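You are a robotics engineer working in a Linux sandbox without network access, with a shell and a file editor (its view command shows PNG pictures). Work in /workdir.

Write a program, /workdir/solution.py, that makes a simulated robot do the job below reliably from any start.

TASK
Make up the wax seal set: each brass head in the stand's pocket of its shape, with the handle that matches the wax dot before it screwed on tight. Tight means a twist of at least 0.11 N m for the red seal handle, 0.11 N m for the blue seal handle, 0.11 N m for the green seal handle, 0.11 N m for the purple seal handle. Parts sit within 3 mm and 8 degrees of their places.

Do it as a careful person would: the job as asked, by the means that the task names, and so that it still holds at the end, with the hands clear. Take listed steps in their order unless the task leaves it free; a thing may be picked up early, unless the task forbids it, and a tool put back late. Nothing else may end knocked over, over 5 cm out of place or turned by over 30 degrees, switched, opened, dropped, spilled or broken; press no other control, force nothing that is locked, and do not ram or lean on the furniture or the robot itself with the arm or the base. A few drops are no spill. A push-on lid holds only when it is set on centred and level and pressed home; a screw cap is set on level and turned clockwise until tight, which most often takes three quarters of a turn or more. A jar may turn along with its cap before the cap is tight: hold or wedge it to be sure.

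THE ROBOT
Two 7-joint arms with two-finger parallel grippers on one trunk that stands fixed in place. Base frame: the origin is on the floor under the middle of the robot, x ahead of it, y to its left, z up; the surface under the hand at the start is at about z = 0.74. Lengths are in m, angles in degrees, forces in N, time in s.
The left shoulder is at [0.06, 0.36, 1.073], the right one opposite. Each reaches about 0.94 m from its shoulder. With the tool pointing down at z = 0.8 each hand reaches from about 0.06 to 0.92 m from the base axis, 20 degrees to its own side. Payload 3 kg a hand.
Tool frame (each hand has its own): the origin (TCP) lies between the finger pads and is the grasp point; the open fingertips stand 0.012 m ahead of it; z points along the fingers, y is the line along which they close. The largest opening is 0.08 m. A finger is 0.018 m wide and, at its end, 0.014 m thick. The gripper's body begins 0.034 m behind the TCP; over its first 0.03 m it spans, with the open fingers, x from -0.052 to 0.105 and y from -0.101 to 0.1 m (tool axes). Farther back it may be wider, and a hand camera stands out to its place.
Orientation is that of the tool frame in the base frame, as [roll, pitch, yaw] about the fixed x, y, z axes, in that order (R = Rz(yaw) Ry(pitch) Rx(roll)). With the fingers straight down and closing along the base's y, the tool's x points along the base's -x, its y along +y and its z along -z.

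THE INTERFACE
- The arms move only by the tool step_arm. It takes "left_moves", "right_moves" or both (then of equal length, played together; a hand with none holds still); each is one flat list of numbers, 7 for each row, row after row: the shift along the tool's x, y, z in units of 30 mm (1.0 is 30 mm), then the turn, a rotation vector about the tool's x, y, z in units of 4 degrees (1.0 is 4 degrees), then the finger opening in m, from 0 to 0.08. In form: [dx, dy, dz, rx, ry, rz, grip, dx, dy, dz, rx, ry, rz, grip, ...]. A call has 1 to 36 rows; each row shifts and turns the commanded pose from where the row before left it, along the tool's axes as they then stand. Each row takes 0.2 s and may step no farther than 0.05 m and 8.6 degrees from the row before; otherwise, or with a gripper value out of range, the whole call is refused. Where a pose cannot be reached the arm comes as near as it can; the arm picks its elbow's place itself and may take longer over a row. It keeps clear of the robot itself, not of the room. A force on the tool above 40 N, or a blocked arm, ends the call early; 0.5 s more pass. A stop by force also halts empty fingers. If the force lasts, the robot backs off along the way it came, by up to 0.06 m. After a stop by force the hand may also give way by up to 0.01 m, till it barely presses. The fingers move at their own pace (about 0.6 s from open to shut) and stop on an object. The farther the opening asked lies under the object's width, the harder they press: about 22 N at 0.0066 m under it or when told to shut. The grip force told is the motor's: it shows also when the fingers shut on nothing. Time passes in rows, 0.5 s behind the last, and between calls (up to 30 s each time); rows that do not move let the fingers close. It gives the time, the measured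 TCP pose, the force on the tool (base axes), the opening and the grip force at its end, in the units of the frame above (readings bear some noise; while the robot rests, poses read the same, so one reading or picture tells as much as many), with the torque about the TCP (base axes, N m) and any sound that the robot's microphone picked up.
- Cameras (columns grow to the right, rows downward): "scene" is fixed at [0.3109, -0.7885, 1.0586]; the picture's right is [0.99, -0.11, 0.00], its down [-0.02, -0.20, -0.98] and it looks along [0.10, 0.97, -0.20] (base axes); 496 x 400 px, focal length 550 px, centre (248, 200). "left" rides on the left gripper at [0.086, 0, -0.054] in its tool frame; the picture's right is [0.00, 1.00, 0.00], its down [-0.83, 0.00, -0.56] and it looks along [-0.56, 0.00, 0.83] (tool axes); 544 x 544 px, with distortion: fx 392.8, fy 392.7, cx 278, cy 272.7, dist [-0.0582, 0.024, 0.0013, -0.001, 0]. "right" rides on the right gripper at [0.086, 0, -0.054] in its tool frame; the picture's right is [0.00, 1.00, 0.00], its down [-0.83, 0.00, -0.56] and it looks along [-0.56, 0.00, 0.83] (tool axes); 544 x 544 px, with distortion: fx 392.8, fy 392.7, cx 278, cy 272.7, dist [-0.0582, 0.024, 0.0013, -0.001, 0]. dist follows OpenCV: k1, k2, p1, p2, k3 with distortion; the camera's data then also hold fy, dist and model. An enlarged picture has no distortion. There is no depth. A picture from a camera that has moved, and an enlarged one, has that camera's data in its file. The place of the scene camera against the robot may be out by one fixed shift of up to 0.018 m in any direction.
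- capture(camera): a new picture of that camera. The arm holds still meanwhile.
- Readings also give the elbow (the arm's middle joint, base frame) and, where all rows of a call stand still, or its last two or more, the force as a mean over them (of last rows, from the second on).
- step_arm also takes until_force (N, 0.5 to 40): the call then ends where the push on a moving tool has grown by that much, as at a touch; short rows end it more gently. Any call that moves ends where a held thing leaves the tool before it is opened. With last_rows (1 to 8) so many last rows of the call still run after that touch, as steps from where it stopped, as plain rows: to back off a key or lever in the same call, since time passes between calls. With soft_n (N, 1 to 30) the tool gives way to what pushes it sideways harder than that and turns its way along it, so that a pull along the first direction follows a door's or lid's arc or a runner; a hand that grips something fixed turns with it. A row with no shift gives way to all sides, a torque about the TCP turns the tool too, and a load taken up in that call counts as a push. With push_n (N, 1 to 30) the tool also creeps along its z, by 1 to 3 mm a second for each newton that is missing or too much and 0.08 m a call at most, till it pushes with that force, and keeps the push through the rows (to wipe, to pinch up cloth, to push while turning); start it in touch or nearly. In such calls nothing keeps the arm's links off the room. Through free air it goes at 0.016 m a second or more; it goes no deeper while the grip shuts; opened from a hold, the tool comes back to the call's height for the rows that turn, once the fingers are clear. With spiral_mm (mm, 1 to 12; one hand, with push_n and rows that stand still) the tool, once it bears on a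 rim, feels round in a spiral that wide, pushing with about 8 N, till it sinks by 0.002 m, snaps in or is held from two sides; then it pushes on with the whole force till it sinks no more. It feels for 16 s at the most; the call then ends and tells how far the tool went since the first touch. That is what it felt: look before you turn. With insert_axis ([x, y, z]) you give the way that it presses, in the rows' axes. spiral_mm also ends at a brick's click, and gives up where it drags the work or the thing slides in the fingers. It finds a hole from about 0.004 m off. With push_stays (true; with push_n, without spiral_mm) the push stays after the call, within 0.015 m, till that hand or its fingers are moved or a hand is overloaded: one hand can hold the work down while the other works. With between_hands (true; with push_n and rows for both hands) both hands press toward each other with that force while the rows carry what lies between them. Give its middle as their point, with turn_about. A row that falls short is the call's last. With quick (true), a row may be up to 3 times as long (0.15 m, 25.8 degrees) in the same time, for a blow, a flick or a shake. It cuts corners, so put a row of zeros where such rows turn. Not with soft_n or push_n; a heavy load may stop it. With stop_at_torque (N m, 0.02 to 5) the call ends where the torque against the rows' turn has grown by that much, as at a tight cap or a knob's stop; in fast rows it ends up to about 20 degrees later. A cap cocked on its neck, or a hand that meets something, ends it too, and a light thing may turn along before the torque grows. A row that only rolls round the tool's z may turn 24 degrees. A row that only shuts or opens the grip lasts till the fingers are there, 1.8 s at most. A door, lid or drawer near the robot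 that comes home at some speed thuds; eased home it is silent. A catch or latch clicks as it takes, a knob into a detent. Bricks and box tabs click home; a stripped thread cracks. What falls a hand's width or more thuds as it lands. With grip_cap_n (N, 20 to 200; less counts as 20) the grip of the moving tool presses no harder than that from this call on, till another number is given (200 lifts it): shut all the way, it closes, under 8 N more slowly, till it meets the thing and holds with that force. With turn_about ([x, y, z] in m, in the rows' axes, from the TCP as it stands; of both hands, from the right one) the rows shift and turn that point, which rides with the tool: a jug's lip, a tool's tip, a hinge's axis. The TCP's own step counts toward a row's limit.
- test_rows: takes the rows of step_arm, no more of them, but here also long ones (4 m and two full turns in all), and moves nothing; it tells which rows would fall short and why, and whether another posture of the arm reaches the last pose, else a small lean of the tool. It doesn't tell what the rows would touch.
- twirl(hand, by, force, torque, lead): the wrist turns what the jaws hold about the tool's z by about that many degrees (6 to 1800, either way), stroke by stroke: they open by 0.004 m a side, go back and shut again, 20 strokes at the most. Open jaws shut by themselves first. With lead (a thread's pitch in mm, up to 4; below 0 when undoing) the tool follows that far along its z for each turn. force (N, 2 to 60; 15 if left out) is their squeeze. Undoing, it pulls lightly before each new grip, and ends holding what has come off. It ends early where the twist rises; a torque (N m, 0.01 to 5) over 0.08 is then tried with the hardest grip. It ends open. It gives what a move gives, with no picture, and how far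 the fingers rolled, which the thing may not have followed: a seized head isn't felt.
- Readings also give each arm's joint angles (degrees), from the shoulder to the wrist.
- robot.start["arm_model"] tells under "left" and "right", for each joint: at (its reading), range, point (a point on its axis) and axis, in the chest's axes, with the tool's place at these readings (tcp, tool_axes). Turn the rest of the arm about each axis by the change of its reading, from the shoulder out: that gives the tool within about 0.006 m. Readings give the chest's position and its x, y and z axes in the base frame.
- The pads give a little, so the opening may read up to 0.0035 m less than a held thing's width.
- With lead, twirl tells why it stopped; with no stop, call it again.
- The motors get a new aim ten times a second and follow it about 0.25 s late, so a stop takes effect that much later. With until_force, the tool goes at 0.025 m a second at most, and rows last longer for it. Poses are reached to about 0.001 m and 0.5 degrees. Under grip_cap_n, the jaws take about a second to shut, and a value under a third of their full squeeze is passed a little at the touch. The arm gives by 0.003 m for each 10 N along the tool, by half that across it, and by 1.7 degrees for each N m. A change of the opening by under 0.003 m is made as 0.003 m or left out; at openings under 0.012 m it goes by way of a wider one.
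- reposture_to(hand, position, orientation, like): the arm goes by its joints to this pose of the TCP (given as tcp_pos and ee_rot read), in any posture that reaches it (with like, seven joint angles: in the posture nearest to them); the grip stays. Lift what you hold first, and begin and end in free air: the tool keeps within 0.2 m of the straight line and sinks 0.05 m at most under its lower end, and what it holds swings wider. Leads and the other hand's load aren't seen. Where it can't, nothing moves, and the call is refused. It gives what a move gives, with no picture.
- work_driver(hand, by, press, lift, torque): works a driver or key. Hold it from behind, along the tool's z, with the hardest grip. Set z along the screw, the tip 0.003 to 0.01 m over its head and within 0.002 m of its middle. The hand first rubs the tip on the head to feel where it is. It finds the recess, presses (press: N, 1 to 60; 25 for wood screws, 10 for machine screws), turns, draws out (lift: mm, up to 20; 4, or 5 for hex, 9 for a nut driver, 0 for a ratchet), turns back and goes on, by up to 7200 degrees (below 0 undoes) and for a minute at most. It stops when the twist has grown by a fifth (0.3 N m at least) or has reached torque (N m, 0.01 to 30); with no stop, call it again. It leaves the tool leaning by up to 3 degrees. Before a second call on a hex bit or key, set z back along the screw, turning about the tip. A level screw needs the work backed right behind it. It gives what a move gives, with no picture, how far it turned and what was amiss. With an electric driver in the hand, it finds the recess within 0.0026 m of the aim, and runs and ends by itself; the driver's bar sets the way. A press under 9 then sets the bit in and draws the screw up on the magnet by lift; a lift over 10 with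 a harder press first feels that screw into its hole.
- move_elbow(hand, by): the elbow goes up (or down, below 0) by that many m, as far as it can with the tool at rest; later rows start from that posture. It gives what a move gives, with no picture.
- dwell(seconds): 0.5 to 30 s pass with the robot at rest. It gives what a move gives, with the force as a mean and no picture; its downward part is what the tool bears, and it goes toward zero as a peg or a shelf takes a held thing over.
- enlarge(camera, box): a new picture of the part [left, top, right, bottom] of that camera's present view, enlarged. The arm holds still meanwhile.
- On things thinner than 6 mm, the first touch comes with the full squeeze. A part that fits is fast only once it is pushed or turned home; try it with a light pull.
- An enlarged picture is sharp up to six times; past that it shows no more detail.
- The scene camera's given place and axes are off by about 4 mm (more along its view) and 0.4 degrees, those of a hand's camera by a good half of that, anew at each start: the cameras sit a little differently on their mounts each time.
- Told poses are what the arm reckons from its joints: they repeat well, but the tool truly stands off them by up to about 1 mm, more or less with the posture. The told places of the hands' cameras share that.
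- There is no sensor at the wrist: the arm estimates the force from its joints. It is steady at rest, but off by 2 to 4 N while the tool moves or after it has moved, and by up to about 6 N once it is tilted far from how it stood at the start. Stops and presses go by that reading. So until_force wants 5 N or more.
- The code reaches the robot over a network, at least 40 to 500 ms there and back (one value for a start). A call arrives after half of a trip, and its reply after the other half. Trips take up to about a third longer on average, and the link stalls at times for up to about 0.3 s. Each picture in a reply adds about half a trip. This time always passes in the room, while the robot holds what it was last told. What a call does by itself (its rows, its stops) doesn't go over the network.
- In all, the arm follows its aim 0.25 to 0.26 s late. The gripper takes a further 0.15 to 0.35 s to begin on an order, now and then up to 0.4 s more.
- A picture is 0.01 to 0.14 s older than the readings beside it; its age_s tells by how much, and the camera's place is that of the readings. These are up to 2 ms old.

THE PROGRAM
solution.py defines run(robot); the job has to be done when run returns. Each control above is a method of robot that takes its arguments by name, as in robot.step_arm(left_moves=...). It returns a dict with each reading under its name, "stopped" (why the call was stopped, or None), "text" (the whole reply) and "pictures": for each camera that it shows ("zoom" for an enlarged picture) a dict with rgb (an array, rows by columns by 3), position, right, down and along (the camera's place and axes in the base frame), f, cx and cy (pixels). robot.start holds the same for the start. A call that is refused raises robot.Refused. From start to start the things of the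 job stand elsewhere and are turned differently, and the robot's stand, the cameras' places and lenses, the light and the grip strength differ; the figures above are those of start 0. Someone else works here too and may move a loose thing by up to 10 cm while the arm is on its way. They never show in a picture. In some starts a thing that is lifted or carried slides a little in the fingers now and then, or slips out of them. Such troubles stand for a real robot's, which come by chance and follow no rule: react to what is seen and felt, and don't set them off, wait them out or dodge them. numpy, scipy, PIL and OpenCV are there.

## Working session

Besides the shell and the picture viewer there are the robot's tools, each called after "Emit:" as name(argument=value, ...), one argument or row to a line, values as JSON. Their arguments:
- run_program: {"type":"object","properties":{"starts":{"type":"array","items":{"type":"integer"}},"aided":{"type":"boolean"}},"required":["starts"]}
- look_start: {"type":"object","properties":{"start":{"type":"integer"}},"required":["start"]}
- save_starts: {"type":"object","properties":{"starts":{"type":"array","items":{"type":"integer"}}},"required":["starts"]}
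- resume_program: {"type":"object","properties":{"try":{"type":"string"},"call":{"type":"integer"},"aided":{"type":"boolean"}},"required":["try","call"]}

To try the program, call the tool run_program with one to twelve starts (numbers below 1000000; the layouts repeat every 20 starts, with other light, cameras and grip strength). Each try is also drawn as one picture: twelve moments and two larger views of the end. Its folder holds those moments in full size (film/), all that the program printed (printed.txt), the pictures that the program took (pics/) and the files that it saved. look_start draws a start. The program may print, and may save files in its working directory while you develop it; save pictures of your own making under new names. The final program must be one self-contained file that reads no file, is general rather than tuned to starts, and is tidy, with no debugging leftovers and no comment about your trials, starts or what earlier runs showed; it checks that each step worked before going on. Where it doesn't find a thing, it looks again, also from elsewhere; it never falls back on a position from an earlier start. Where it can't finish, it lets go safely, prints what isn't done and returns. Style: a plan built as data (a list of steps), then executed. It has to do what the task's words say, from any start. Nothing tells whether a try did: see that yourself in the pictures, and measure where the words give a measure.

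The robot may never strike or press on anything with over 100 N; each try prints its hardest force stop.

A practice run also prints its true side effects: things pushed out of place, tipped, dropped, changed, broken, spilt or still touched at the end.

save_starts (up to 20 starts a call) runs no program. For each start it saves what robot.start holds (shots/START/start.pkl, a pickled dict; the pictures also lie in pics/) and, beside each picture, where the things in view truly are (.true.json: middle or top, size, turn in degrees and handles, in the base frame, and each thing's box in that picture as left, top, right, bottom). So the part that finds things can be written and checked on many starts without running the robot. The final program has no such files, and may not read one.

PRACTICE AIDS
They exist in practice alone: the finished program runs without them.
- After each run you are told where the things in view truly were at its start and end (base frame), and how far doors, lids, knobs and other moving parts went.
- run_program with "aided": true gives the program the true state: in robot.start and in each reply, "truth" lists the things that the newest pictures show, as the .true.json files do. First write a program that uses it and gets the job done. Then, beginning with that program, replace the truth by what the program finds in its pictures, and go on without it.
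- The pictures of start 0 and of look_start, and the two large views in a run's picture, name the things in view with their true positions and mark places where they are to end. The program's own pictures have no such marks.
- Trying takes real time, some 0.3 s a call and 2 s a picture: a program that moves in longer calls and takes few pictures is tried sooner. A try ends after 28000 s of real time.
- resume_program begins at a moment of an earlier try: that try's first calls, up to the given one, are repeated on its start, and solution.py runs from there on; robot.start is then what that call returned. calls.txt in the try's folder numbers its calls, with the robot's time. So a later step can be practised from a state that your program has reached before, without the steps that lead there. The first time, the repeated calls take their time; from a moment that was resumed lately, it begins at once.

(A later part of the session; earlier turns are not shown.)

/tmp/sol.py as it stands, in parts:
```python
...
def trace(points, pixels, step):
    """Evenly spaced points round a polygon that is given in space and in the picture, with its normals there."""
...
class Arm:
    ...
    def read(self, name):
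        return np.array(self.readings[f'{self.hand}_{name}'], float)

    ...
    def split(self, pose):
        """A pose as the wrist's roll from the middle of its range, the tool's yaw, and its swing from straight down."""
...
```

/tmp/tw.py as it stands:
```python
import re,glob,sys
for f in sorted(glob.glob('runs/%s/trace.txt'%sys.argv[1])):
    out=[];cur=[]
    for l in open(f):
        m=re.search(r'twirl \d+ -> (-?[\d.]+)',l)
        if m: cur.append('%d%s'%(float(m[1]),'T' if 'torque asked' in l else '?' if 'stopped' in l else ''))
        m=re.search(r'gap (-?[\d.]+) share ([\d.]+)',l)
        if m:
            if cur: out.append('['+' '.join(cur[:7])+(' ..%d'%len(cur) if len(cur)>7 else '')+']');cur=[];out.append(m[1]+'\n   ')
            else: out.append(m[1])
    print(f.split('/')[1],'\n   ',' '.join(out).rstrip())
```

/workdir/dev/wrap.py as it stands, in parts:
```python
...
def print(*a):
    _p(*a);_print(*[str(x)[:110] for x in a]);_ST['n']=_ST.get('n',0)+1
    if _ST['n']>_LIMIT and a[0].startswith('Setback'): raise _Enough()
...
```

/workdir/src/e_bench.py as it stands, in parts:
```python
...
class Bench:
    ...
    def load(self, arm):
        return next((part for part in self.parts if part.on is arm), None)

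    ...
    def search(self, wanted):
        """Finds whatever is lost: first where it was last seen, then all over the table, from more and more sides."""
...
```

```bash
cd /workdir && cat > dev/stat.py <<'E'
import re,glob,sys,numpy as np
np.set_printoptions(precision=2,suppress=True,linewidth=200)
D={}
for f in sorted(glob.glob('/workdir/runs/%s/trace.txt'%sys.argv[1])):
    run=f.split('/')[-2];L=open(f).read().split('\n');n=0
    for l in L:
        for k,p in (('calib',r'calib ([\d.]+)'),('stand',r'follow stand  ([\d.]+)'),('held head',r'head held ([\d.]+)'),('held handle',r'handle held ([\d.]+)'),('check head',r'check \w+ head ([\d.]+)'),('check handle',r'check \w+ handle ([\d.]+)'),('mounted',r'gap \S+ share ([\d.]+)'),('insp head',r"inspect .*\] ([\d.]+) \('\w+ head"),('insp handle',r"inspect .*\] ([\d.]+) \('\w+ handle")):
            m=re.search(p,l)
            if m: D.setdefault(k,[]).append((float(m[1]),run[9:]+':'+l.split()[0]))
        m=re.search(r'gap (\S+)',l)
        if m: D.setdefault('gap on' if float(m[1])>3 else 'gap tight',[]).append((float(m[1]),run[9:]+':'+l.split()[0]))
    print(run[9:],sum('head held' in l for l in L),sum('-> stand' in l for l in L),end='; ')
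print()
for k,v in D.items():
    v.sort();print(k.ljust(12),len(v),np.percentile([a for a,b in v],[5,50,100]),v[:6])
E
python3 dev/stat.py '020*'; python3 /tmp/tw.py '020*' | tr '\n' ' ' | sed 's/720 720 //g; s/  */ /g'
```

```text
14 4 4; 15 4 4; 16 4 4; 18 4 5; 19 5 5; 21 4 4; 3 4 6; 4 4 4; 6 4 5; 7 4 5; 8 4 4; 9 4 4; 
calib        24 [0.92 0.95 0.99] [(0.9, '16:18'), (0.92, '4:27'), (0.93, '15:27'), (0.93, '21:18'), (0.93, '6:18'), (0.93, '7:28')]
insp handle  49 [0.87 0.93 0.96] [(0.85, '7:359'), (0.87, '15:40'), (0.87, '7:41'), (0.88, '3:40'), (0.88, '6:41'), (0.88, '7:37')]
insp head    58 [0.89 0.98 1.  ] [(0.17, '6:72'), (0.36, '19:62'), (0.88, '6:58'), (0.89, '18:195'), (0.93, '19:106'), (0.94, '21:58')]
check head   282 [0.88 0.95 1.  ] [(0.08, '6:66'), (0.8, '3:201'), (0.82, '16:101'), (0.85, '6:216'), (0.86, '21:303'), (0.86, '3:311')]
held head    49 [0.82 0.9  1.  ] [(0.55, '19:91'), (0.79, '15:77'), (0.81, '8:113'), (0.83, '7:78'), (0.85, '16:113'), (0.85, '21:189')]
stand        275 [0.89 0.95 1.  ] [(0.79, '19:257'), (0.83, '7:456'), (0.84, '21:389'), (0.84, '21:405'), (0.85, '18:291'), (0.86, '16:395')]
check handle 46 [0.9  0.95 0.98] [(0.85, '15:199'), (0.88, '7:275'), (0.9, '3:234'), (0.91, '16:251'), (0.91, '19:232'), (0.92, '16:318')]
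held handle  45 [0.87 0.92 0.97] [(0.78, '3:424'), (0.85, '19:244'), (0.87, '7:234'), (0.88, '3:311'), (0.9, '14:257'), (0.9, '14:381')]
mounted      134 [0.83 0.92 0.98] [(0.78, '4:291'), (0.78, '4:312'), (0.8, '4:402'), (0.81, '7:456'), (0.82, '19:260'), (0.82, '4:346')]
gap on       90 [4.64 5.9  7.21] [(4.29, '15:356'), (4.42, '18:394'), (4.52, '4:399'), (4.56, '19:378'), (4.57, '4:228'), (4.72, '7:309')]
gap tight    44 [-2.86 -2.   -0.9 ] [(-3.1, '7:333'), (-3.02, '15:377'), (-2.87, '19:405'), (-2.81, '15:322'), (-2.72, '4:312'), (-2.71, '8:310')]
020_start14 7.21 6.96 [720 2T] -0.98 5.46 6.92 [675T 8T] -1.85 5.89 6.16 [720 2T] -2.15 5.96 6.26 [720 2T] -1.82 020_start15 5.50 5.14 [720 3T] -2.33 6.00 5.91 [720 2T] -2.81 6.11 4.29 [720 2T] -3.02 5.21 6.28 [720 2T] -2.40 020_start16 5.77 5.90 [720 2T] -1.59 6.75 6.75 [720 2T] -1.70 6.05 5.92 [671T 9T] -1.65 6.57 6.17 [675T 9T] -1.27 020_start18 5.88 7.19 [720 18T] -1.54 5.99 5.73 [676T 2T] -1.95 5.26 4.42 [720 2T] -2.64 5.96 4.87 [683T 9T] -2.12 020_start19 6.27 6.26 [684T 23T] -2.58 5.71 5.76 [720 2T] -2.33 4.82 4.56 [674T 2T] -2.87 4.77 4.88 [684T 3T] -0.90 020_start21 6.11 5.90 [683T 20T] -1.30 6.04 5.76 [720 28T] -1.54 6.46 5.39 [720 18T] -1.64 6.46 6.36 [675T 12T] -1.17 020_start3 5.97 5.80 [683T 2T] -1.66 5.69 6.50 [673T 9T] -1.93 5.62 6.29 [720 2T] -2.22 5.56 5.59 [681T 12T] -1.70 020_start4 4.57 6.67 [720 2T] -2.16 5.76 6.24 [683T 16T] -2.72 5.03 6.55 [693T 9T] -2.06 4.52 6.17 [692T 9T] -2.51 020_start6 5.74 5.57 [683T 23T] -2.07 5.77 5.97 [720 2T] -2.57 5.93 5.31 [677T 20T] -2.18 5.72 5.43 [720 2T] -1.77 020_start7 7.21 5.98 [675T 2T] -2.62 5.08 4.72 [675T 8T] -3.10 5.65 6.56 [679T 9T] -1.93 6.67 7.18 [676T 9T] -0.92 020_start8 5.94 6.47 [683T 23T] -2.14 5.74 5.01 [720 2T] -2.71 5.92 5.83 [720 2T] -1.65 5.77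 5.87 [720 2T] -1.48 020_start9 6.01 5.49 
```

```bash
cd /workdir && cat > dev/moved.py <<'E'
import pickle,glob,sys,numpy as np
for d in sorted(glob.glob('/workdir/runs/'+sys.argv[1])):
    L=pickle.load(open(d+'/log.pkl','rb'));T={};held=set()
    for i,(n,k,r) in enumerate(L):
        if isinstance(r,str): continue
        if n=='step_arm':
            for h in('left','right'):
                if k.get(h+'_moves',[1])[-1]==0:
                    for m,(c,j) in T.items():
                        if np.linalg.norm(c[:2]-r[h+'_tcp_pos'][:2])<.03 and ('head' in m or 'seal handle' in m): held.add(m)
        for t in r.get('truth') or []:
            m=t['name'];c=np.array(t['centre'])
            if 'seal' not in m and 'peg' not in m: continue
            if m in T and m not in held and np.linalg.norm(c-T[m][0])>.006: print(d[-11:],m,T[m][1],i,T[m][0],c)
            T[m]=c,i
E
python3 dev/moved.py '01[1-9]*' 2>&1 | tail -20;python3 dev/moved.py '020*'; sed -n 6,12p runs/020_start19/trace.txt | cut -c1-150
```

```text
Traceback (most recent call last):
  File "/workdir/dev/moved.py", line 3, in <module>
    L=pickle.load(open(d+'/log.pkl','rb'));T={};held=set()
                  ~~~~^^^^^^^^^^^^^^^^^^^
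FileNotFoundError: [Errno 2] No such file or directory: '/workdir/runs/014_start12/log.pkl'
/020_start6 oval seal head 64 65 [0.676 0.201 0.764] [0.666 0.29  0.764]
  44  127 inspect [470. -48. 805.] 0.92 ('purple handle', 'tilt 0.0 z 762.0', 'true-err [-0.1 -0.2  1.2] yaw 0 tilt 0')
  49  142 inspect [570. 199. 762.] 0.97 ('heart head', 'tilt 0.4 z 749.1', 'true-err [-0.1 -1.   0.1] yaw 0 tilt 0')
  53  154 inspect [372. 257. 762.] 0.99 ('oval head', 'tilt 0.3 z 749.5', 'true-err [-0.3  0.1  0.5] yaw 0 tilt 0')
  57  166 inspect [473. 342. 762.] 0.99 ('hexagon head', 'tilt 0.1 z 749.3', 'true-err [ 0.  -0.5  0.3] yaw 0 tilt 0')
  62  181 inspect [ 849. -510.  762.] 0.36 ('oval head', 'tilt 33.0 z 731.3', 'true-err [ 498.5 -778.   -20.1] yaw -21 tilt 0')
  75  217 inspect [423. 483. 762.] 1.00 ('square head', 'tilt 1.8 z 748.8', 'true-err [-0.3  0.3 -0.2] yaw -0 tilt 0')
  77  217 MOVE heart head left -> stand take [572. 197. 778.] roll 22 lean 0 s 544 put [508.  98. 797.] roll 1 lean 0 s 523 rest 0 g 0.0 op 28 cpu 0.1
```

```bash
cd /workdir && cat dev/build.sh && wc -l src/*.py && cat src/a_geometry.py src/b_things.py src/c_arm.py
```

```text
#!/bin/bash
cd /workdir; if [ "$1" = final ]; then cat src/*.py > solution.py; else cat src/*.py dev/wrap.py > solution.py; fi; python3 -c "import ast;ast.parse(open('solution.py').read())"
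  112 src/a_geometry.py
  223 src/b_things.py
  198 src/c_arm.py
  283 src/d_vision.py
  253 src/e_bench.py
  313 src/f_moves.py
   72 src/g_job.py
 1454 total
"""Makes up the wax seal set: each brass head in its pocket, its handle screwed on tight.

Lengths are in mm and angles in degrees. A pose is a 4 x 4 matrix, in the base frame unless its name says otherwise.
"""
from collections import namedtuple
from contextlib import suppress
from functools import cached_property
from itertools import combinations, product

import cv2
import numpy as np
from numpy.linalg import inv, norm
from scipy.optimize import linear_sum_assignment
from scipy.spatial import ConvexHull, cKDTree
from scipy.spatial.transform import Rotation

# ---------------------------------------------------------------- geometry

UP = np.array([0., 0., 1.])
DOWN = np.diag([-1., 1., -1., 1.])


def shift(x=0., y=0., z=0.):
    pose = np.eye(4)
    pose[:3, 3] = x, y, z
    return pose


def turn(x=0., y=0., z=0.):
    """The turn by this rotation vector."""
    pose = np.eye(4)
    pose[:3, :3] = Rotation.from_rotvec([x, y, z], degrees=True).as_matrix()
    return pose


def to_pose(six):
    return shift(*six[:3]) @ turn(*six[3:])


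def to_six(pose):
    return np.r_[pose[:3, 3], Rotation.from_matrix(pose[:3, :3]).as_rotvec(degrees=True)]


def carry(pose, points):
    return np.asarray(points, float) @ pose[:3, :3].T + pose[:3, 3]


def unit(vectors):
    return vectors / (norm(vectors, axis=-1, keepdims=True) + 1e-12)


def angle(a, b):
    return np.degrees(np.arccos(np.clip(unit(a) @ unit(b), -1, 1)))


def bearing(vector):
    return np.degrees(np.arctan2(vector[1], vector[0]))


def wrap(degrees):
    return (degrees + 180) % 360 - 180


def swing(a, b):
    """The rotation vector of the least turn that takes direction a to direction b."""
    return unit(np.cross(a, b)) * angle(a, b)


def tilt(pose):
    return angle(pose[:3, 2], UP)


def tool_pose(target, yaw, lean=0., target_in_tool=(0, 0, 0)):
    """The tool pointing down, leaning about its y, with the target at the given place in its own frame."""
    return shift(*target) @ turn(z=yaw) @ DOWN @ turn(y=lean) @ shift(*np.negative(target_in_tool))


def ngon(sides, a, b=None, phase=0.):
    t = (np.arange(sides) + phase) * 2 * np.pi / sides
    return np.c_[a * np.cos(t), (b or a) * np.sin(t)]


def layer(polygon, z):
    return np.c_[polygon, np.full(len(polygon), float(z))]


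def box(x, y, z):
    return np.array([(i, j, k) for i in x for j in y for k in z], float)


def outward(polygon):
    """The outward normal of each side of an anticlockwise polygon."""
    sides = np.roll(polygon, -1, 0) - polygon
    return unit(np.c_[sides[:, 1], -sides[:, 0]])


def widen(polygon, by):
    after = outward(polygon)
    before = np.roll(after, 1, 0)
    return polygon + by * (after + before) / (1 + (after * before).sum(1))[:, None]


def hull(points):
    """The indices of the convex hull of plane points, anticlockwise."""
    return cv2.convexHull(points.astype(np.float32), returnPoints=False)[:, 0]


def beyond(polygon, points):
    """How far each point lies outside a convex, anticlockwise polygon (below 0: inside)."""
    normals = outward(polygon)
    return (points @ normals.T - (polygon * normals).sum(1)).max(1)


# ---------------------------------------------------------------- what the things look like

def log_ratio(a, b):
    return np.log((a + 8) / (b + 8))


def brassy(rgb):
    red, green, blue = np.moveaxis(rgb, -1, 0)
    return log_ratio(np.minimum(red, 1.3 * green), blue) - 3 * np.maximum(log_ratio(green, red), 0)


def dark(rgb):
    return -np.log(rgb[..., 1] + 10)


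def tint(rgb, colour):
    """How strongly pixels show one of the four colours of the wax and the handles (above 0: they do)."""
    red, green, blue = np.moveaxis(rgb, -1, 0)
    return {'red': lambda: np.minimum(0.6 * log_ratio(red, np.maximum(green, blue)), 2.5 * log_ratio(blue, 0.65 * green)),
            'blue': lambda: np.minimum(log_ratio(blue, green), 2 * log_ratio(green, 0.95 * red)),
            'green': lambda: np.minimum(log_ratio(green, red), 2 * log_ratio(green, blue)),
            'purple': lambda: np.minimum(log_ratio(blue, red) * 2, log_ratio(red, green) * 2)}[colour]()


class Solid:
    """A body made of convex parts. Each part has a mark: a function of colour that is higher on it than beside it.

    The roughness is how far the true outline may lie off the model's.
    """

    def __init__(self, parts, marks=None, roughness=0.08):
        self.parts, self.marks, self.roughness = parts, marks, roughness
        self.points = np.vstack(parts)
        self.bounds = np.array([self.points.min(0), self.points.max(0)])
        self.faces = [np.unique(ConvexHull(part).equations.round(3), axis=0) for part in parts]

    @cached_property
    def skin(self):
        """Points on and just under the surface, 4 mm apart at the most."""
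        axes = [np.linspace(low, high, int((high - low) / 4) + 2) for low, high in self.bounds.T]
        grid = np.stack(np.meshgrid(*axes), -1).reshape(-1, 3)
        depth = np.min([(grid @ faces[:, :3].T + faces[:, 3]).max(1) for faces in self.faces], axis=0)
        return np.r_[self.points, grid[(depth < 0.2) & (depth > -3)]]

    def outline(self, view, pose):
        """Points on the outline (own frame), their outward directions in the picture, and their marks."""
        step = max(3, view.scale(pose[:3, 3]))
        pixels = [view.project(carry(pose, part)) for part in self.parts]
        rims = [hull(part) for part in pixels]
        pieces = []
        for i, rim in enumerate(rims):
            points, at, normals = trace(self.parts[i][rim], pixels[i][rim], step)
            free = np.ones(len(at), bool)
            for j in set(range(len(rims))) - {i}:
                free &= beyond(pixels[j][rims[j]], at + 2 * normals) > 0
            pieces.append((points[free], normals[free], self.marks[i]))
        return pieces

    def hides(self, eye, points, margin):
        """Which points the body covers from the eye (all in its own frame)."""
        hidden = np.zeros(len(points), bool)
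        for faces in self.faces:
            near = faces[:, :3] @ eye + faces[:, 3] - margin
            far = points @ faces[:, :3].T + faces[:, 3] - margin
            crossing = near / np.where(near == far, 1e-9, near - far)
            enters = np.where(near > 0, np.where(far < 0, crossing, 2), 0).max(1)
            leaves = np.where((near <= 0) & (far > 0), crossing, 1).min(1)
            hidden |= enters < leaves
        return hidden


def trace(points, pixels, step):
    """Evenly spaced points round a polygon that is given in space and in the picture, with its normals there."""
    lengths = norm(np.roll(pixels, -1, 0) - pixels, axis=1)
    starts = np.r_[0, np.cumsum(lengths)]
    along = np.arange(step / 2, starts[-1], max(step, starts[-1] / 400))
    side = np.searchsorted(starts, along) - 1
    t = ((along - starts[side]) / lengths[side])[:, None]
    points, at = (a[side] * (1 - t) + np.roll(a, -1, 0)[side] * t for a in (points, pixels))
    return points, at, outward(pixels)[side]


def lathe(profile):
    return np.vstack([layer(ngon(24, radius), z) for radius, z in profile])


def slab(polygon, bottom, top):
    return np.r_[layer(polygon, bottom), layer(polygon, top)]


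HALF_HEART = np.array([(0, -15.54), (8.57, -7.41), (14.28, 0.32), (15.49, 6.52), (12.71, 12.1), (7.73, 13.95),
                       (3.08, 12.39), (0, 9.04)])
SHAPES = {'square': ngon(4, 16.26, phase=0.5), 'heart': np.r_[HALF_HEART, HALF_HEART[-2:0:-1] * [-1, 1]],
          'hexagon': ngon(6, 14.5), 'oval': ngon(14, 16.5, 11.23)}
SYMMETRY = {'square': 4, 'heart': 1, 'hexagon': 6, 'oval': 2}
COLOURS = ('red', 'blue', 'green', 'purple')
HANDLE_PROFILE = [(7.85, 0), (7.9, 13.2), (7.5, 14.2), (8.5, 16.9), (6.07, 21.2), (6.07, 27), (7.2, 32.6), (9.8, 42.6),
                  (13, 53.4), (13.72, 60.5), (13.72, 67.5), (11.3, 74.1), (5.8, 78.4)]
TABLE, MAT, HOLDER = 740., 749., 761.                 # heights of their tops
MAT_SIZE, STAND_SIZE = np.array([780., 235.]), np.array([235., 80., 26.])
POCKET_DEPTH, COLLAR_TOP, THREAD_TOP, PITCH = 7., 21.8, 28.3, 1.25
POCKETS = {shape: shift(55 * (i - 1.5), 11, -POCKET_DEPTH) for i, shape in enumerate(SHAPES)}
DOTS = {shape: np.array([pocket[0, 3], -23, 1]) for shape, pocket in POCKETS.items()}


def head_solid(shape):
    """A seal head, from the middle of its face up to the tip of its stud."""
    halves = [HALF_HEART, HALF_HEART * [-1, 1]] if shape == 'heart' else [SHAPES[shape]]
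    parts = [slab(half, 0, 16) for half in halves]
    parts += [lathe([(7.2, 16), (6.95, COLLAR_TOP)]), lathe([(3.95, COLLAR_TOP), (3.95, THREAD_TOP), (2.9, 30)])]
    return Solid(parts, [brassy] * len(parts), roughness=0.2)


def handle_solid(colour):
    """A handle, from the foot of its brass ferrule up."""
    parts = [lathe(HANDLE_PROFILE[a:b + 1]) for a, b in ((0, 1), (2, 4), (4, 5), (5, 6), (6, 7), (7, 12))]
    return Solid(parts, [brassy] + [lambda rgb: tint(rgb, colour)] * 5, roughness=0.3)


class StandSolid(Solid):
    """The wood of the stand, from the middle of its top. The pale floors of its pockets count as part of its outline."""

    def __init__(self):
        arc = 4 * ngon(12, 1)[:4]
        corner = STAND_SIZE[:2] / 2 - 4 + arc
        rim = np.vstack([corner, corner[::-1] * [-1, 1], -corner, corner[::-1] * [1, -1]])
        super().__init__([slab(rim, -19.5, 0)], [dark])

    def outline(self, view, pose):
        pieces = [(points[::2], normals[::2], mark) for points, normals, mark in super().outline(view, pose)]
        for shape, polygon in SHAPES.items():
            rims = [carry(POCKETS[shape], rim) for rim in (layer(widen(polygon, 0.62), POCKET_DEPTH), layer(polygon, 0.4))]
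            pixels = [view.project(carry(pose, rim)) for rim in rims]
            for i in (0, 1):
                points, at, normals = trace(rims[i], pixels[i], max(3, view.scale(pose[:3, 3])))
                other = pixels[1 - i].astype(np.float32)
                seen = np.array([cv2.pointPolygonTest(other, tuple(p), False) > 0 for p in at], bool)
                pieces.append((points[seen], normals[seen], dark))
        return pieces


def finger_boxes(opening):
    """The fingers as boxes (lowest and highest corner) in the tool frame."""
    steps = ((9, 14.5, -5, 12), (10.5, 21, -15, -5), (10.5, 26, -34, -15))
    return [np.sort([(-x, side * opening / 2, back), (x, side * (opening / 2 + y), front)], axis=0)
            for side in (-1, 1) for x, y, back, front in steps]


BODY_BOXES = list(np.array([((-24, -101, -100), (24, 101, -34)),        # the hand
                            ((-54, -26, -95), (-24, 26, -45)),          # the box on its back
                            ((24, -22, -110), (107, 22, -46)),          # the camera
                            ((107, -22, -95), (123, 22, -57)),
                            ((-60, -60, -300), (60, 60, -100)),         # the wrist
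                            ((-125, -70, -265), (125, 70, -170))], float))
DOT = Solid([lathe([(9, -1), (9, 1)])])
PEGS = ngon(4, 45.25, phase=0.5)
PEG_HOLDER = Solid([box((-60, 60), (-60, 60), (MAT - HOLDER, 0))] + [slab(peg + ngon(8, 4), 0, 10) for peg in PEGS])


class Thing:
    """Something on the table. Its pose is None while it is lost. It rides along with what it is `on`."""

    def __init__(self, name, solid, kind=None, symmetry=0):
        self.name, self.solid, self.kind, self.symmetry = name, solid, kind, symmetry
        self.local = self.on = self.last_seen = None

    def put(self, pose, on=None):
        self.on, self.local = on, pose if on is None else inv(on.pose) @ pose
        return self

    def lose(self):
        if self.pose is not None:
            self.last_seen = self.pose
        self.local = self.on = None

    @property
    def pose(self):
        if self.on is None:
            return self.local
        return None if self.on.pose is None else self.on.pose @ self.local

    @property
    def middle(self):
        return carry(self.pose, self.solid.bounds.mean(0))


# How a part is gripped along its axis (height over its foot, opening of the fingers) and from the side (heights, the
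# best first), how far the tool may lean to stand it up, and from what tilt it then rights itself.
Hold = namedtuple('Hold', 'along across leans slack')
HEAD_HOLD = Hold((29.4, 28), (12,), (-30, 50), 42)
HANDLE_HOLD = Hold((62, 38), (62, 9, 24), (-48, 62), 5)


class Part(Thing):
    """A head or a handle. It belongs at `seat` in the frame of its `home`, or up to `travel` below that. Seen within
    `leeway` of there, it can be nowhere else."""

    def __init__(self, name, solid, kind, symmetry, hold, seat, leeway, travel=0.):
        super().__init__(name, solid, kind, symmetry)
        self.hold, self.seat, self.leeway, self.travel = hold, seat, leeway, travel
        self.home = None
        self.tight = False
        self.radius = norm(np.ptp(solid.bounds, axis=0)) / 2

    @property
    def at_home(self):
        if self.pose is None or self.home.pose is None or self.on not in (None, self.home):
            return False
        off = inv(self.home.pose @ self.seat) @ self.pose
        askew = abs(wrap(bearing(off[:3, 0]) * self.symmetry)) / max(self.symmetry, 1)
        return max(norm(off[:2, 3]), off[2, 3], -off[2, 3] - self.travel) < self.leeway and max(tilt(off), askew) < 8

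    def note(self, pose):
        """Takes this as its pose, set true on whatever it stands on."""
        if self.put(pose).at_home:
            local = inv(self.home.pose) @ pose
            place = (0, 0, local[2, 3]) if self.travel else (*local[:2, 3], self.seat[2, 3])
            self.put(self.home.pose @ shift(*place) @ turn(z=bearing(local[:3, 0])), self.home)
        elif tilt(pose) < 5:
            for height in TABLE, MAT, HOLDER:
                if abs(pose[2, 3] - height) < 4:
                    self.put(shift(*self.middle[:2], height) @ turn(z=bearing(pose[:3, 0])))

# ---------------------------------------------------------------- the robot

TWIST = 0.2         # N m: well over the 0.11 that counts as tight, as the arm feels it only roughly


class Setback(Exception):
    """A step did not work out and may be tried again."""


class View:
    """A picture of a hand's camera, free of distortion."""

    def __init__(self, picture, arm):
        self.rgb = cv2.GaussianBlur(picture['rgb'].astype(np.float32), (0, 0), 0.9)
        self.size = np.array(self.rgb.shape[1::-1])
        self.f = picture['f']
        self.centre = np.array([picture['cx'], picture['cy']]) - 0.5
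        self.told = camera_pose(picture)
        self.arm = arm
        self.fingers = Thing('fingers', Solid([box(*corners.T) for corners in finger_boxes(arm.opening)])).put(arm.pose)

    @property
    def camera(self):
        return self.told @ self.arm.mount

    def project(self, points):
        ahead = carry(inv(self.camera), points)
        return ahead[..., :2] / np.maximum(ahead[..., 2:], 1) * self.f + self.centre

    def ray(self, pixel):
        return unit(self.camera[:3, :3] @ np.r_[(pixel - self.centre) / self.f, 1])

    def at_height(self, pixel, z):
        eye, ray = self.camera[:3, 3], self.ray(pixel)
        return eye + ray * (z - eye[2]) / ray[2]

    def scale(self, point):
        """Pixels to the mm at this point."""
        return self.f / max(carry(inv(self.camera), point)[2], 1)

    def sample(self, pixels):
        pixels = pixels.astype(np.float32)
        return cv2.remap(self.rgb, pixels[..., 0], pixels[..., 1], cv2.INTER_LINEAR, borderMode=cv2.BORDER_REPLICATE)


def camera_pose(picture):
    pose = shift(*np.multiply(picture['position'], 1000))
    pose[:3, :3] = Rotation.from_matrix(np.c_[picture['right'], picture['down'], picture['along']]).as_matrix()
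    return pose


class Arm:
    """One arm with its gripper and camera. `mount` is how the camera truly sits against its told place."""

    def __init__(self, robot, hand, readings):
        self.robot, self.hand, self.readings = robot, hand, readings
        self.side = 1 if hand == 'right' else -1
        model, picture = robot.start['arm_model'][hand], robot.start['pictures'][hand]
        self.shoulder = np.add(readings['chest position'], model['point'][0]) * 1000
        self.lens = picture['f'], np.array([picture['cx'], picture['cy']]), np.array(picture['rgb'].shape[1::-1])
        self.camera_in_tool = inv(self.pose) @ camera_pose(picture)
        self.mount = np.eye(4)
        self.grip = 80.
        self.rest = tool_pose((550, -650 * self.side, 1050), 0)
        self.easy_posture, self.cramped = self.read('joint angles'), False

    def read(self, name):
        return np.array(self.readings[f'{self.hand}_{name}'], float)

    @property
    def pose(self):
        pose = shift(*self.read('tcp_pos') * 1000)
        pose[:3, :3] = Rotation.from_euler('xyz', self.read('ee_rot'), degrees=True).as_matrix()
        return pose

    @property
    def opening(self):
        return float(self.read('opening')) * 1000

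    def heading(self, point):
        return bearing(point - self.shoulder)

    def stretch(self, pose):
        """How far the flange is from the shoulder with the tool at this pose."""
        return norm(carry(pose, (0, 0, -210)) - self.shoulder)

    def split(self, pose):
        """A pose as the wrist's roll from the middle of its range, the tool's yaw, and its swing from straight down."""
        off_plumb = swing(-UP, pose[:3, 2])
        yaw = bearing((turn(*-off_plumb) @ pose @ DOWN)[:3, 0])
        middle = self.heading(carry(pose, (0, 0, -210))) + 45 * self.side
        roll, present = wrap(yaw - middle), -45 - self.read('joint angles')[6]
        if abs(roll) > 150 and abs(present) > 150:
            roll = present + wrap(roll - present)
        return roll, middle + roll, off_plumb

    def path(self, start, goals, step, degrees):
        """Poses from start through the goals, in straight lines, with the wrist inside its range."""
        poses = [start]
        for goal in goals:
            a, b = (np.r_[pose[:3, 3], self.split(pose)[2], self.split(pose)[1]] for pose in (poses[-1], goal))
            count = int(max(norm((b - a)[:3]) / step, (norm((b - a)[3:6]) + abs(b[6] - a[6])) / degrees)) + 1
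            poses += [to_pose(c[:6]) @ turn(z=c[6]) @ DOWN for c in np.linspace(a, b, count + 1)[1:]]
        return poses

    def rows(self, poses):
        steps = [to_six(inv(a) @ b) / [30, 30, 30, 4, 4, 4] for a, b in zip(poses, poses[1:])]
        return [float(value) for step in steps for value in (*step, self.grip / 1000)]

    def within_reach(self, pose):
        """The pose, drawn in towards the shoulder if it is too far out."""
        inwards = unit((self.shoulder - pose[:3, 3]) * [1, 1, 0])
        return shift(*inwards * max(self.stretch(pose) - 760, 0)) @ pose

    def reaches(self, *goals):
        rows = self.rows(self.path(self.pose, goals, 150, 45))
        try:
            return 'fall short' not in self.robot.test_rows(**{self.hand + '_moves': rows})['text']
        except self.robot.Refused:
            return False

    def play(self, poses, **options):
        """Goes through poses that begin at the present one. Returns whether it got to the last one."""
        for first in range(0, len(poses) - 1, 36):
            rows = self.rows(poses[first:first + 37])
            self.readings.update(self.robot.step_arm(**{self.hand + '_moves': rows}, **options))
            if self.readings['stopped']:
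                return False
        miss = to_six(inv(poses[-1]) @ self.pose)
        return norm(miss[:3]) < 10 and norm(miss[3:]) < 5

    def move(self, *goals, step=40., **options):
        return self.play(self.path(self.pose, goals, step, 8), **options)

    def go(self, *goals, **options):
        if not self.move(*goals, **options):
            raise self.hindrance()

    def hindrance(self):
        self.cramped = not self.readings['stopped']
        reason = (self.readings['stopped'] or 'out of reach').split(';')[0].split(': ')[-1]
        return Setback(f'the {self.hand} hand stopped ({reason})')

    def unwind(self):
        """Goes by its joints to the rest pose, in an easy posture."""
        angles = Rotation.from_matrix(self.rest[:3, :3]).as_euler('xyz', degrees=True)
        self.cramped = False
        self.readings.update(self.robot.reposture_to(hand=self.hand, position=(self.rest[:3, 3] / 1000).tolist(),
                                                     orientation=angles.tolist(), like=self.easy_posture.tolist()))

    def feel(self, goal, step=40., force=9):
        """Goes slowly, ready to stop at a touch. Returns whether it got to the goal untouched."""
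        if self.move(goal, step=step, until_force=force):
            return True
        if 'force' not in (self.readings['stopped'] or ''):
            raise self.hindrance()
        return False

    def ease(self, goal, back, tolerance, tip=(0, 0, 0)):
        """Feels its way to the goal from the direction `back`, minding the tip. Returns whether it got there untouched.

        The joints overshoot small steps, so what is amiss is taken out a third at a time, and by shifts alone.
        """
        free = self.feel(shift(*back * 14) @ goal, step=5)
        stages = [14, 9, 6, 3.5, 1.5, 0] + [4, 2, 0] * 3
        for distance, then in zip(stages, stages[1:]):
            miss = carry(goal, tip) + back * distance - carry(self.pose, tip)
            along = back * (miss @ back)
            if not free or distance == 0 and norm(miss - along) < tolerance and norm(along) < 0.6:
                break
            correction = 0.35 * ((miss - along) * (norm(miss - along) > 0.8 * tolerance) + along)
            free = self.feel(shift(*correction + back * (then - distance)) @ self.pose)
        return free

    def twirl(self, turns):
        """Screws in what lies between the fingers. Returns the turns made and whether the twist was reached."""
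        reply = self.robot.twirl(hand=self.hand, by=360. * turns, force=15, torque=TWIST, lead=PITCH)
        self.readings.update(reply)
        self.grip = self.opening
        return abs(reply['fingers rolled']) / 360, 'rose to the torque' in reply['text']

        self.grip = opening
        self.play([self.pose] * 2)

    def look(self, target=None, radius=45.):
        """A picture of what lies within the radius of the target, or of the camera's whole view."""
        f, centre, size = self.lens
        corner, width = np.zeros(2), size
        if target is not None:
            ahead = carry(inv(self.pose @ self.camera_in_tool @ self.mount), target)
            width = np.full(2, np.clip(2 * f * radius / ahead[2], 90, size.min()))
            corner = np.clip(centre + f * ahead[:2] / ahead[2] - width / 2, 0, size - width)
        corner = corner.astype(int)
        reply = self.robot.enlarge(camera=self.hand, box=[int(v) for v in (*corner, *(corner + width.astype(int)))])
        return View(reply['pictures']['zoom'], self)
```

```bash
cd /workdir && cat src/d_vision.py
```

```text
# ---------------------------------------------------------------- measuring things in pictures

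def unhidden(view, points, others):
    """Which points lie in the picture and are covered neither by the fingers nor by the other things."""
    pixels = view.project(points)
    seen = ((pixels > 4) & (pixels < view.size - 5)).all(1)
    for thing in (view.fingers, *others):
        back = inv(thing.pose)
        seen[seen] = ~thing.solid.hides(carry(back, view.camera[:3, 3]), carry(back, points[seen]), 1.2)
    return seen


def visible_outline(solid, view, pose, others):
    pieces = solid.outline(view, pose)
    points, normals = (np.vstack([piece[i] for piece in pieces]) for i in (0, 1))
    marks = np.array([mark for own, _, mark in pieces for _ in own])
    seen = unhidden(view, carry(pose, points), others)
    return points[seen], normals[seen], marks[seen]


class Assembly:
    """Things that move as one body, in the frame of the first."""

    def __init__(self, things):
        self.things, self.bounds, self.roughness = things, things[0].solid.bounds, things[0].solid.roughness

    def outline(self, view, pose):
        pieces = []
        for thing in self.things:
            local, others = inv(self.things[0].pose) @ thing.pose, [other for other in self.things if other is not thing]
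            for points, normals, mark in thing.solid.outline(view, pose @ local):
                seen = unhidden(view, carry(thing.pose, points), others)
                pieces.append((carry(local, points[seen]), normals[seen], mark))
        return pieces


def marked(colours, marks):
    values = np.zeros(colours.shape[:-1], np.float32)
    for mark in set(marks):
        values[marks == mark] = mark(colours[marks == mark])
    return values


def slide_outline(view, pixels, normals, marks, reach, scale):
    """Shifts an outline as a whole to where it fits best. Returns each point's way along its normal."""
    steps = np.linspace(-reach, reach, 2 * int(reach / scale / 1.5) + 3)
    shifts = np.stack(np.meshgrid(steps, steps), -1).reshape(-1, 2)
    inner, outer = (marked(view.sample((pixels + side * 1.5 * scale * normals)[:, None] + shifts), marks)
                    for side in (-1, 1))
    score = np.clip(inner - outer, -0.4, 0.4).mean(0) - 0.02 * norm(shifts, axis=1) / reach
    return normals @ shifts[score.argmax()], np.ones(len(pixels), bool)


def find_edges(view, pixels, normals, marks, reach):
    """For each point of an outline, the way along its normal to the best edge, and whether there is one."""
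    reach = max(int(reach), 3)
    ways = np.arange(-reach - 3, reach + 4)
    colours = view.sample(pixels[:, None] + ways[:, None] * normals[:, None])
    values = marked(colours, marks)
    logs = np.log(colours + 25)
    slope = (norm(colours[:, 2:] - colours[:, :-2], axis=2) / (colours[:, 1:-1].mean(2) + 40)
             + norm(logs[:, 2:] - logs[:, :-2], axis=2))[:, 2:-2]
    ways = ways[3:-3]
    merit = slope * (0.15 + np.clip((values[:, :-6] - values[:, 6:]) / 0.3, 0, 1)) * np.exp(-0.5 * (ways / reach) ** 2)
    peaks = (slope[:, 1:-1] >= slope[:, :-2]) & (slope[:, 1:-1] >= slope[:, 2:])
    best, rows = (merit[:, 1:-1] * peaks).argmax(1) + 1, np.arange(len(pixels))
    before, peak, after = (slope[rows, best + i] for i in (-1, 0, 1))
    between = np.clip(0.5 * (before - after) / np.minimum(before - 2 * peak + after, -1e-6), -0.5, 0.5)
    return ways[best] + between, (peak > 0.1) & peaks[rows, best - 1]


def fit(solid, views, guess, spread, others=(), slide=0., frame=None, calibrate=False):
    """Lays a body's outline on the edges in the views. Returns its pose and the share of the outline that was found.

    The spread tells how far the pose may stray from the guess along and about the axes of the frame (by default
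    the base's axes, at the body's middle). With calibrate, the camera's mount is fitted too.
    """
    pose, arm, share = guess, views[0].arm, 0.
    if frame is None:
        frame = shift(*carry(guess, solid.bounds.mean(0)))
    mount_spread = (3, 3, 6, 0.3, 0.3, 0.3) if calibrate else (1e-3,) * 6
    stiffness = 1 / np.r_[spread, mount_spread, (0.25, 0.25, 0.25, solid.roughness) * len(views)] ** 2
    for stage, reach in enumerate([slide] * (slide > 0) + [3.5, 2.5, 1.5, 1., 1.]):
        blocks, gaps, found, grain = [], [], [], []
        for i, view in enumerate(views):
            points, normals, marks = visible_outline(solid, view, pose, others)
            if len(points) < 15:
                continue
            pixels, to_camera = view.project(carry(pose, points)), inv(view.camera) @ frame
            points = carry(inv(frame) @ pose, points)
            ahead = carry(to_camera, points)
            scales = view.f / ahead[:, 2]
            if slide and stage == 0:
                ways, there = slide_outline(view, pixels, normals, marks, reach * scales.mean(), scales.mean())
            else:
                ways, there = find_edges(view, pixels, normals, marks, reach * scales.mean())
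            push = np.c_[normals, -(normals * ahead[:, :2]).sum(1) / ahead[:, 2]]
            own = push @ to_camera[:3, :3]
            block = np.zeros((len(points), len(stiffness)))
            block[:, :12] = np.c_[own, np.radians(np.cross(points, own)), -push, -np.radians(np.cross(ahead, push))]
            block[:, 12 + 4 * i:16 + 4 * i] = np.c_[push, np.ones(len(push))]
            blocks.append(block), gaps.append(ways / scales), found.append(there), grain.append(1 / scales)
        if not blocks:
            return guess, 0.
        slopes, gaps, found, grain = (np.concatenate(a) for a in (blocks, gaps, found, grain))
        strayed = np.r_[to_six(inv(frame) @ pose @ inv(guess) @ frame), to_six(arm.mount) * calibrate, np.zeros(4 * len(views))]
        rest, noise = gaps, np.maximum(0.15 * reach, 0.4 * grain)
        for width in (4, 2, 1, 1):
            weights = found / (1 + (rest / noise / width) ** 2) / noise ** 2
            change = np.linalg.solve(slopes.T @ (slopes * weights[:, None]) + np.diag(stiffness),
                                     slopes.T @ (weights * gaps) - stiffness * strayed)
            rest = gaps - slopes @ change
        pose = frame @ to_pose(change[:6]) @ inv(frame) @ pose
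        if calibrate:
            arm.mount = arm.mount @ to_pose(change[6:12])
        share = np.mean(found & (abs(rest) < np.maximum(0.35, 1.2 * grain)))
    return pose, share


def follow(thing, views, others, frame, tight, loose, offsets=(0,)):
    """Fits a thing near its known pose, or offset from it along the frame's z; loosely only if no tight fit is good."""
    fits = [fit(thing.solid, views, shift(*offset * frame[:3, 2]) @ thing.pose, tight, others, 3, frame) for offset in offsets]
    if all(share < 0.75 for _, share in fits):
        fits.append(fit(thing.solid, views, thing.pose, loose, others, 9, frame))
    return max(fits, key=lambda result: result[1])


Patch = namedtuple('Patch', 'point area pixels')


def patches_of(view, kind, z, others, strictness=1.):
    """The patches of brass or of a colour, apart from the other things; places and areas are taken at height z."""
    mask = brassy(view.rgb) > 0.8 * strictness if kind == 'brass' else tint(view.rgb, kind) > 0.5 * strictness - 0.2
    mask, scale = mask.astype(np.uint8), view.f / abs(view.camera[2, 3] - z)
    for thing in others:
        if (carry(inv(view.camera) @ thing.pose, thing.solid.points)[:, 2] > 20).all():
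            for part in thing.solid.parts:
                pixels = view.project(carry(thing.pose, part))
                rim = [pixels[hull(pixels)].round().astype(np.int32)]
                cv2.fillPoly(mask, rim, 0)
                cv2.polylines(mask, rim, True, 0, max(int(3 * scale), 7))
    mask = cv2.morphologyEx(mask, cv2.MORPH_OPEN, np.ones((3 + 2 * int(scale / 4),) * 2, np.uint8))
    join = 1 + 2 * int(scale * (2 if kind == 'brass' else 5) + 0.5)
    count, labels = cv2.connectedComponents(cv2.dilate(mask, np.ones((join, join), np.uint8)))
    patches = []
    for label in range(1, count):
        pixels = np.argwhere((labels == label) & (mask > 0))[:, ::-1].astype(np.float32)
        if len(pixels) > 20 and view.ray(pixels.mean(0))[2] < -0.3:
            point = view.at_height(pixels.mean(0), z)
            patches.append(Patch(point, cv2.contourArea(pixels[hull(pixels)]) / view.scale(point) ** 2, pixels))
    return [patch for patch in patches if 150 < patch.area < 2200]


def attitudes(spacing, spins):
    """Rotations that tilt the z axis every way but upside down, each with these spins about it."""
    tilts = [(slope * np.cos(t), slope * np.sin(t), 0) for slope in np.arange(0, 135, spacing)
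             for t in np.linspace(0, 2 * np.pi, int(360 * np.sin(np.radians(slope)) / spacing) + 1, endpoint=False)]
    tilts = Rotation.from_rotvec(tilts, degrees=True).as_matrix()
    return np.concatenate([tilts @ turn(z=spin)[:3, :3] for spin in spins])


def guesses(thing, views, patches):
    """A few poses, unlike each other, in which the thing would show as these patches in these views."""
    planes = []
    for view, (_, _, pixels) in zip(views, patches):
        for direction in ngon(24, 1):
            touch = pixels[(pixels @ direction).argmax()]
            normal = unit(view.camera[:3, :3] @ np.r_[direction, -direction @ (touch - view.centre) / view.f])
            planes.append(np.r_[normal, normal @ view.camera[:3, 3]])
    normals, offsets = np.hsplit(np.array(planes), [3])
    if thing.symmetry:
        points, rotations = thing.solid.points, attitudes(10, np.arange(0, 360 / thing.symmetry, 10))
    else:
        points, rotations = np.vstack(thing.solid.parts[1:]), attitudes(6, [0])
    corners = points[ConvexHull(points).vertices].T.astype(np.float32)
    room = offsets.T - np.array([((normal @ rotations).astype(np.float32) @ corners).max(1) for normal in normals]).T
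    places = room @ np.linalg.pinv(normals).T
    poses = []
    for i in np.argsort(abs(room - places @ normals.T).mean(1))[:300]:
        pose = shift(*places[i])
        pose[:3, :3] = rotations[i]
        if len(poses) < 4 and all(norm(to_six(inv(other) @ pose)[3:]) > 25 for other in poses):
            poses.append(pose)
    return poses


def recognise(things, views, place, others):
    """Which of these things of one kind lies near the place, and how: (share of its outline found, thing, pose)."""
    def candidates():
        yield [(thing, thing.last_seen) for thing in things
               if thing.last_seen is not None and norm((thing.last_seen[:3, 3] - place)[:2]) < 15]
        masked = [other for other in others if other.kind == things[0].kind or other.kind in COLOURS]
        for strictness in (1., 0.7, 0.5):
            patches = [patches_of(view, things[0].kind, place[2], masked, strictness) for view in views]
            if all(patches):
                patches = [min(found, key=lambda patch: norm(patch.point - place)) for found in patches]
                yield [(thing, guess) for thing in things for guess in guesses(thing, views, patches)]

    best = 0., None, None
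    for batch in candidates():
        for thing, guess in batch:
            rest = [other for other in others if other is not thing]
            pose, share = fit(thing.solid, views, guess, (3, 3, 3, 10, 10, 10), rest, slide=3)
            if 0.4 < share < 0.85:
                pose, share = fit(thing.solid, views, pose, (3, 3, 3, 10, 10, 10), rest)
            best = max(best, (share, thing, pose), key=lambda result: result[0])
        if best[0] > 0.85:
            break
    return best


# ---------------------------------------------------------------- the table from above

CELL = 3.
GRID = np.stack(np.meshgrid(np.arange(200, 1000, CELL), np.arange(-650, 700, CELL), indexing='ij'), -1)


def from_above(view, z):
    """A view's colours on the grid at this height, and where it shows them."""
    points = layer(GRID.reshape(-1, 2), z)
    seen = unhidden(view, points, ()).reshape(GRID.shape[:2])
    seen = cv2.erode(seen.astype(np.uint8), np.ones((5, 5), np.uint8)) > 0
    return view.sample(view.project(points).reshape(GRID.shape)), seen


def place_pattern(maps, pattern, radius, yaws, z):
    """The pose at which a pattern (weights for each map at x, y of its own) matches the maps best."""
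    half = int(radius / CELL)
    around = np.stack(np.meshgrid(*[np.arange(-half, half + 1) * CELL] * 2, indexing='ij'), -1)
    best = -np.inf, None
    for yaw in yaws:
        weights = pattern(*np.moveaxis(around @ turn(z=yaw)[:2, :2], -1, 0))
        score = sum(cv2.filter2D(m.astype(np.float32), -1, w.astype(np.float32), borderType=cv2.BORDER_CONSTANT)
                    for m, w in zip(maps, weights))
        if score.max() > best[0]:
            best = score.max(), shift(*GRID.reshape(-1, 2)[score.argmax()], z) @ turn(z=yaw)
    return best[1]


def find_mat(views):
    """The mat is a little warmer in colour than the table round it."""
    total = count = 0
    for view in views:
        colours, seen = from_above(view, MAT)
        warmth = log_ratio(colours[..., 0], colours[..., 2])
        seen &= (abs(warmth - np.median(warmth[seen])) < 0.25) & (abs(log_ratio(colours[..., 0], colours[..., 1])) < 0.16)
        near = [cv2.blur(a.astype(np.float32), (17, 17)) for a in (warmth * seen, seen)]
        total, count = total + seen * np.clip(warmth - near[0] / (near[1] + 1e-6), -0.05, 0.05), count + seen

    def pattern(x, y):
        outside = np.maximum(abs(x) - MAT_SIZE[0] / 2, abs(y) - MAT_SIZE[1] / 2)
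        return [-np.sign(outside) * (abs(outside) < 12)]

    maps = [total / np.maximum(count, 1)]
    rough = place_pattern(maps, pattern, 430, np.arange(60, 121, 2), MAT)
    return place_pattern(maps, pattern, 430, bearing(rough[:3, 0]) + np.arange(-1.5, 2, 0.5), MAT)


def find_stand(views):
    """The stand is a dark brown bar with a row of pockets and a row of coloured dots."""
    top = MAT + STAND_SIZE[2]
    total = count = 0
    for view in views:
        colours, seen = from_above(view, top)
        wax = np.clip(np.max([tint(colours, colour) for colour in COLOURS], axis=0) / 0.3 - 0.5, 0, 1)
        wood = np.clip((0.85 - colours[..., 1] / np.percentile(colours[seen, 1], 70)) / 0.25, 0, 1)
        wood *= (1 - wax) * (brassy(colours) < 0.7) * (colours[..., 0] > 0.95 * colours[..., 2])
        total, count = total + seen * np.array([wood, wax]), count + seen

    def pattern(x, y):
        outside = np.maximum(abs(x) - STAND_SIZE[0] / 2, abs(y) - STAND_SIZE[1] / 2)
        pockets = np.min([np.hypot(x - p[0, 3], y - p[1, 3]) for p in POCKETS.values()], axis=0)
        dots = np.min([np.hypot(x - d[0], y - d[1]) for d in DOTS.values()], axis=0)
        wood, rim = (outside < 0) & (pockets > 15) & (dots > 11), (outside > 0) & (outside < 25)
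        holes = (pockets < 10) | (dots < 9)
        return [wood / wood.sum() - 0.6 * rim / rim.sum() - 0.4 * holes / holes.sum(),
                0.5 * ((dots < 9) / (dots < 9).sum() - wood / wood.sum())]

    maps = total / np.maximum(count, 1)
    rough = place_pattern(maps, pattern, 160, np.arange(0, 360, 5), top)
    return place_pattern(maps, pattern, 160, bearing(rough[:3, 0]) + np.arange(-4, 5), top)
```

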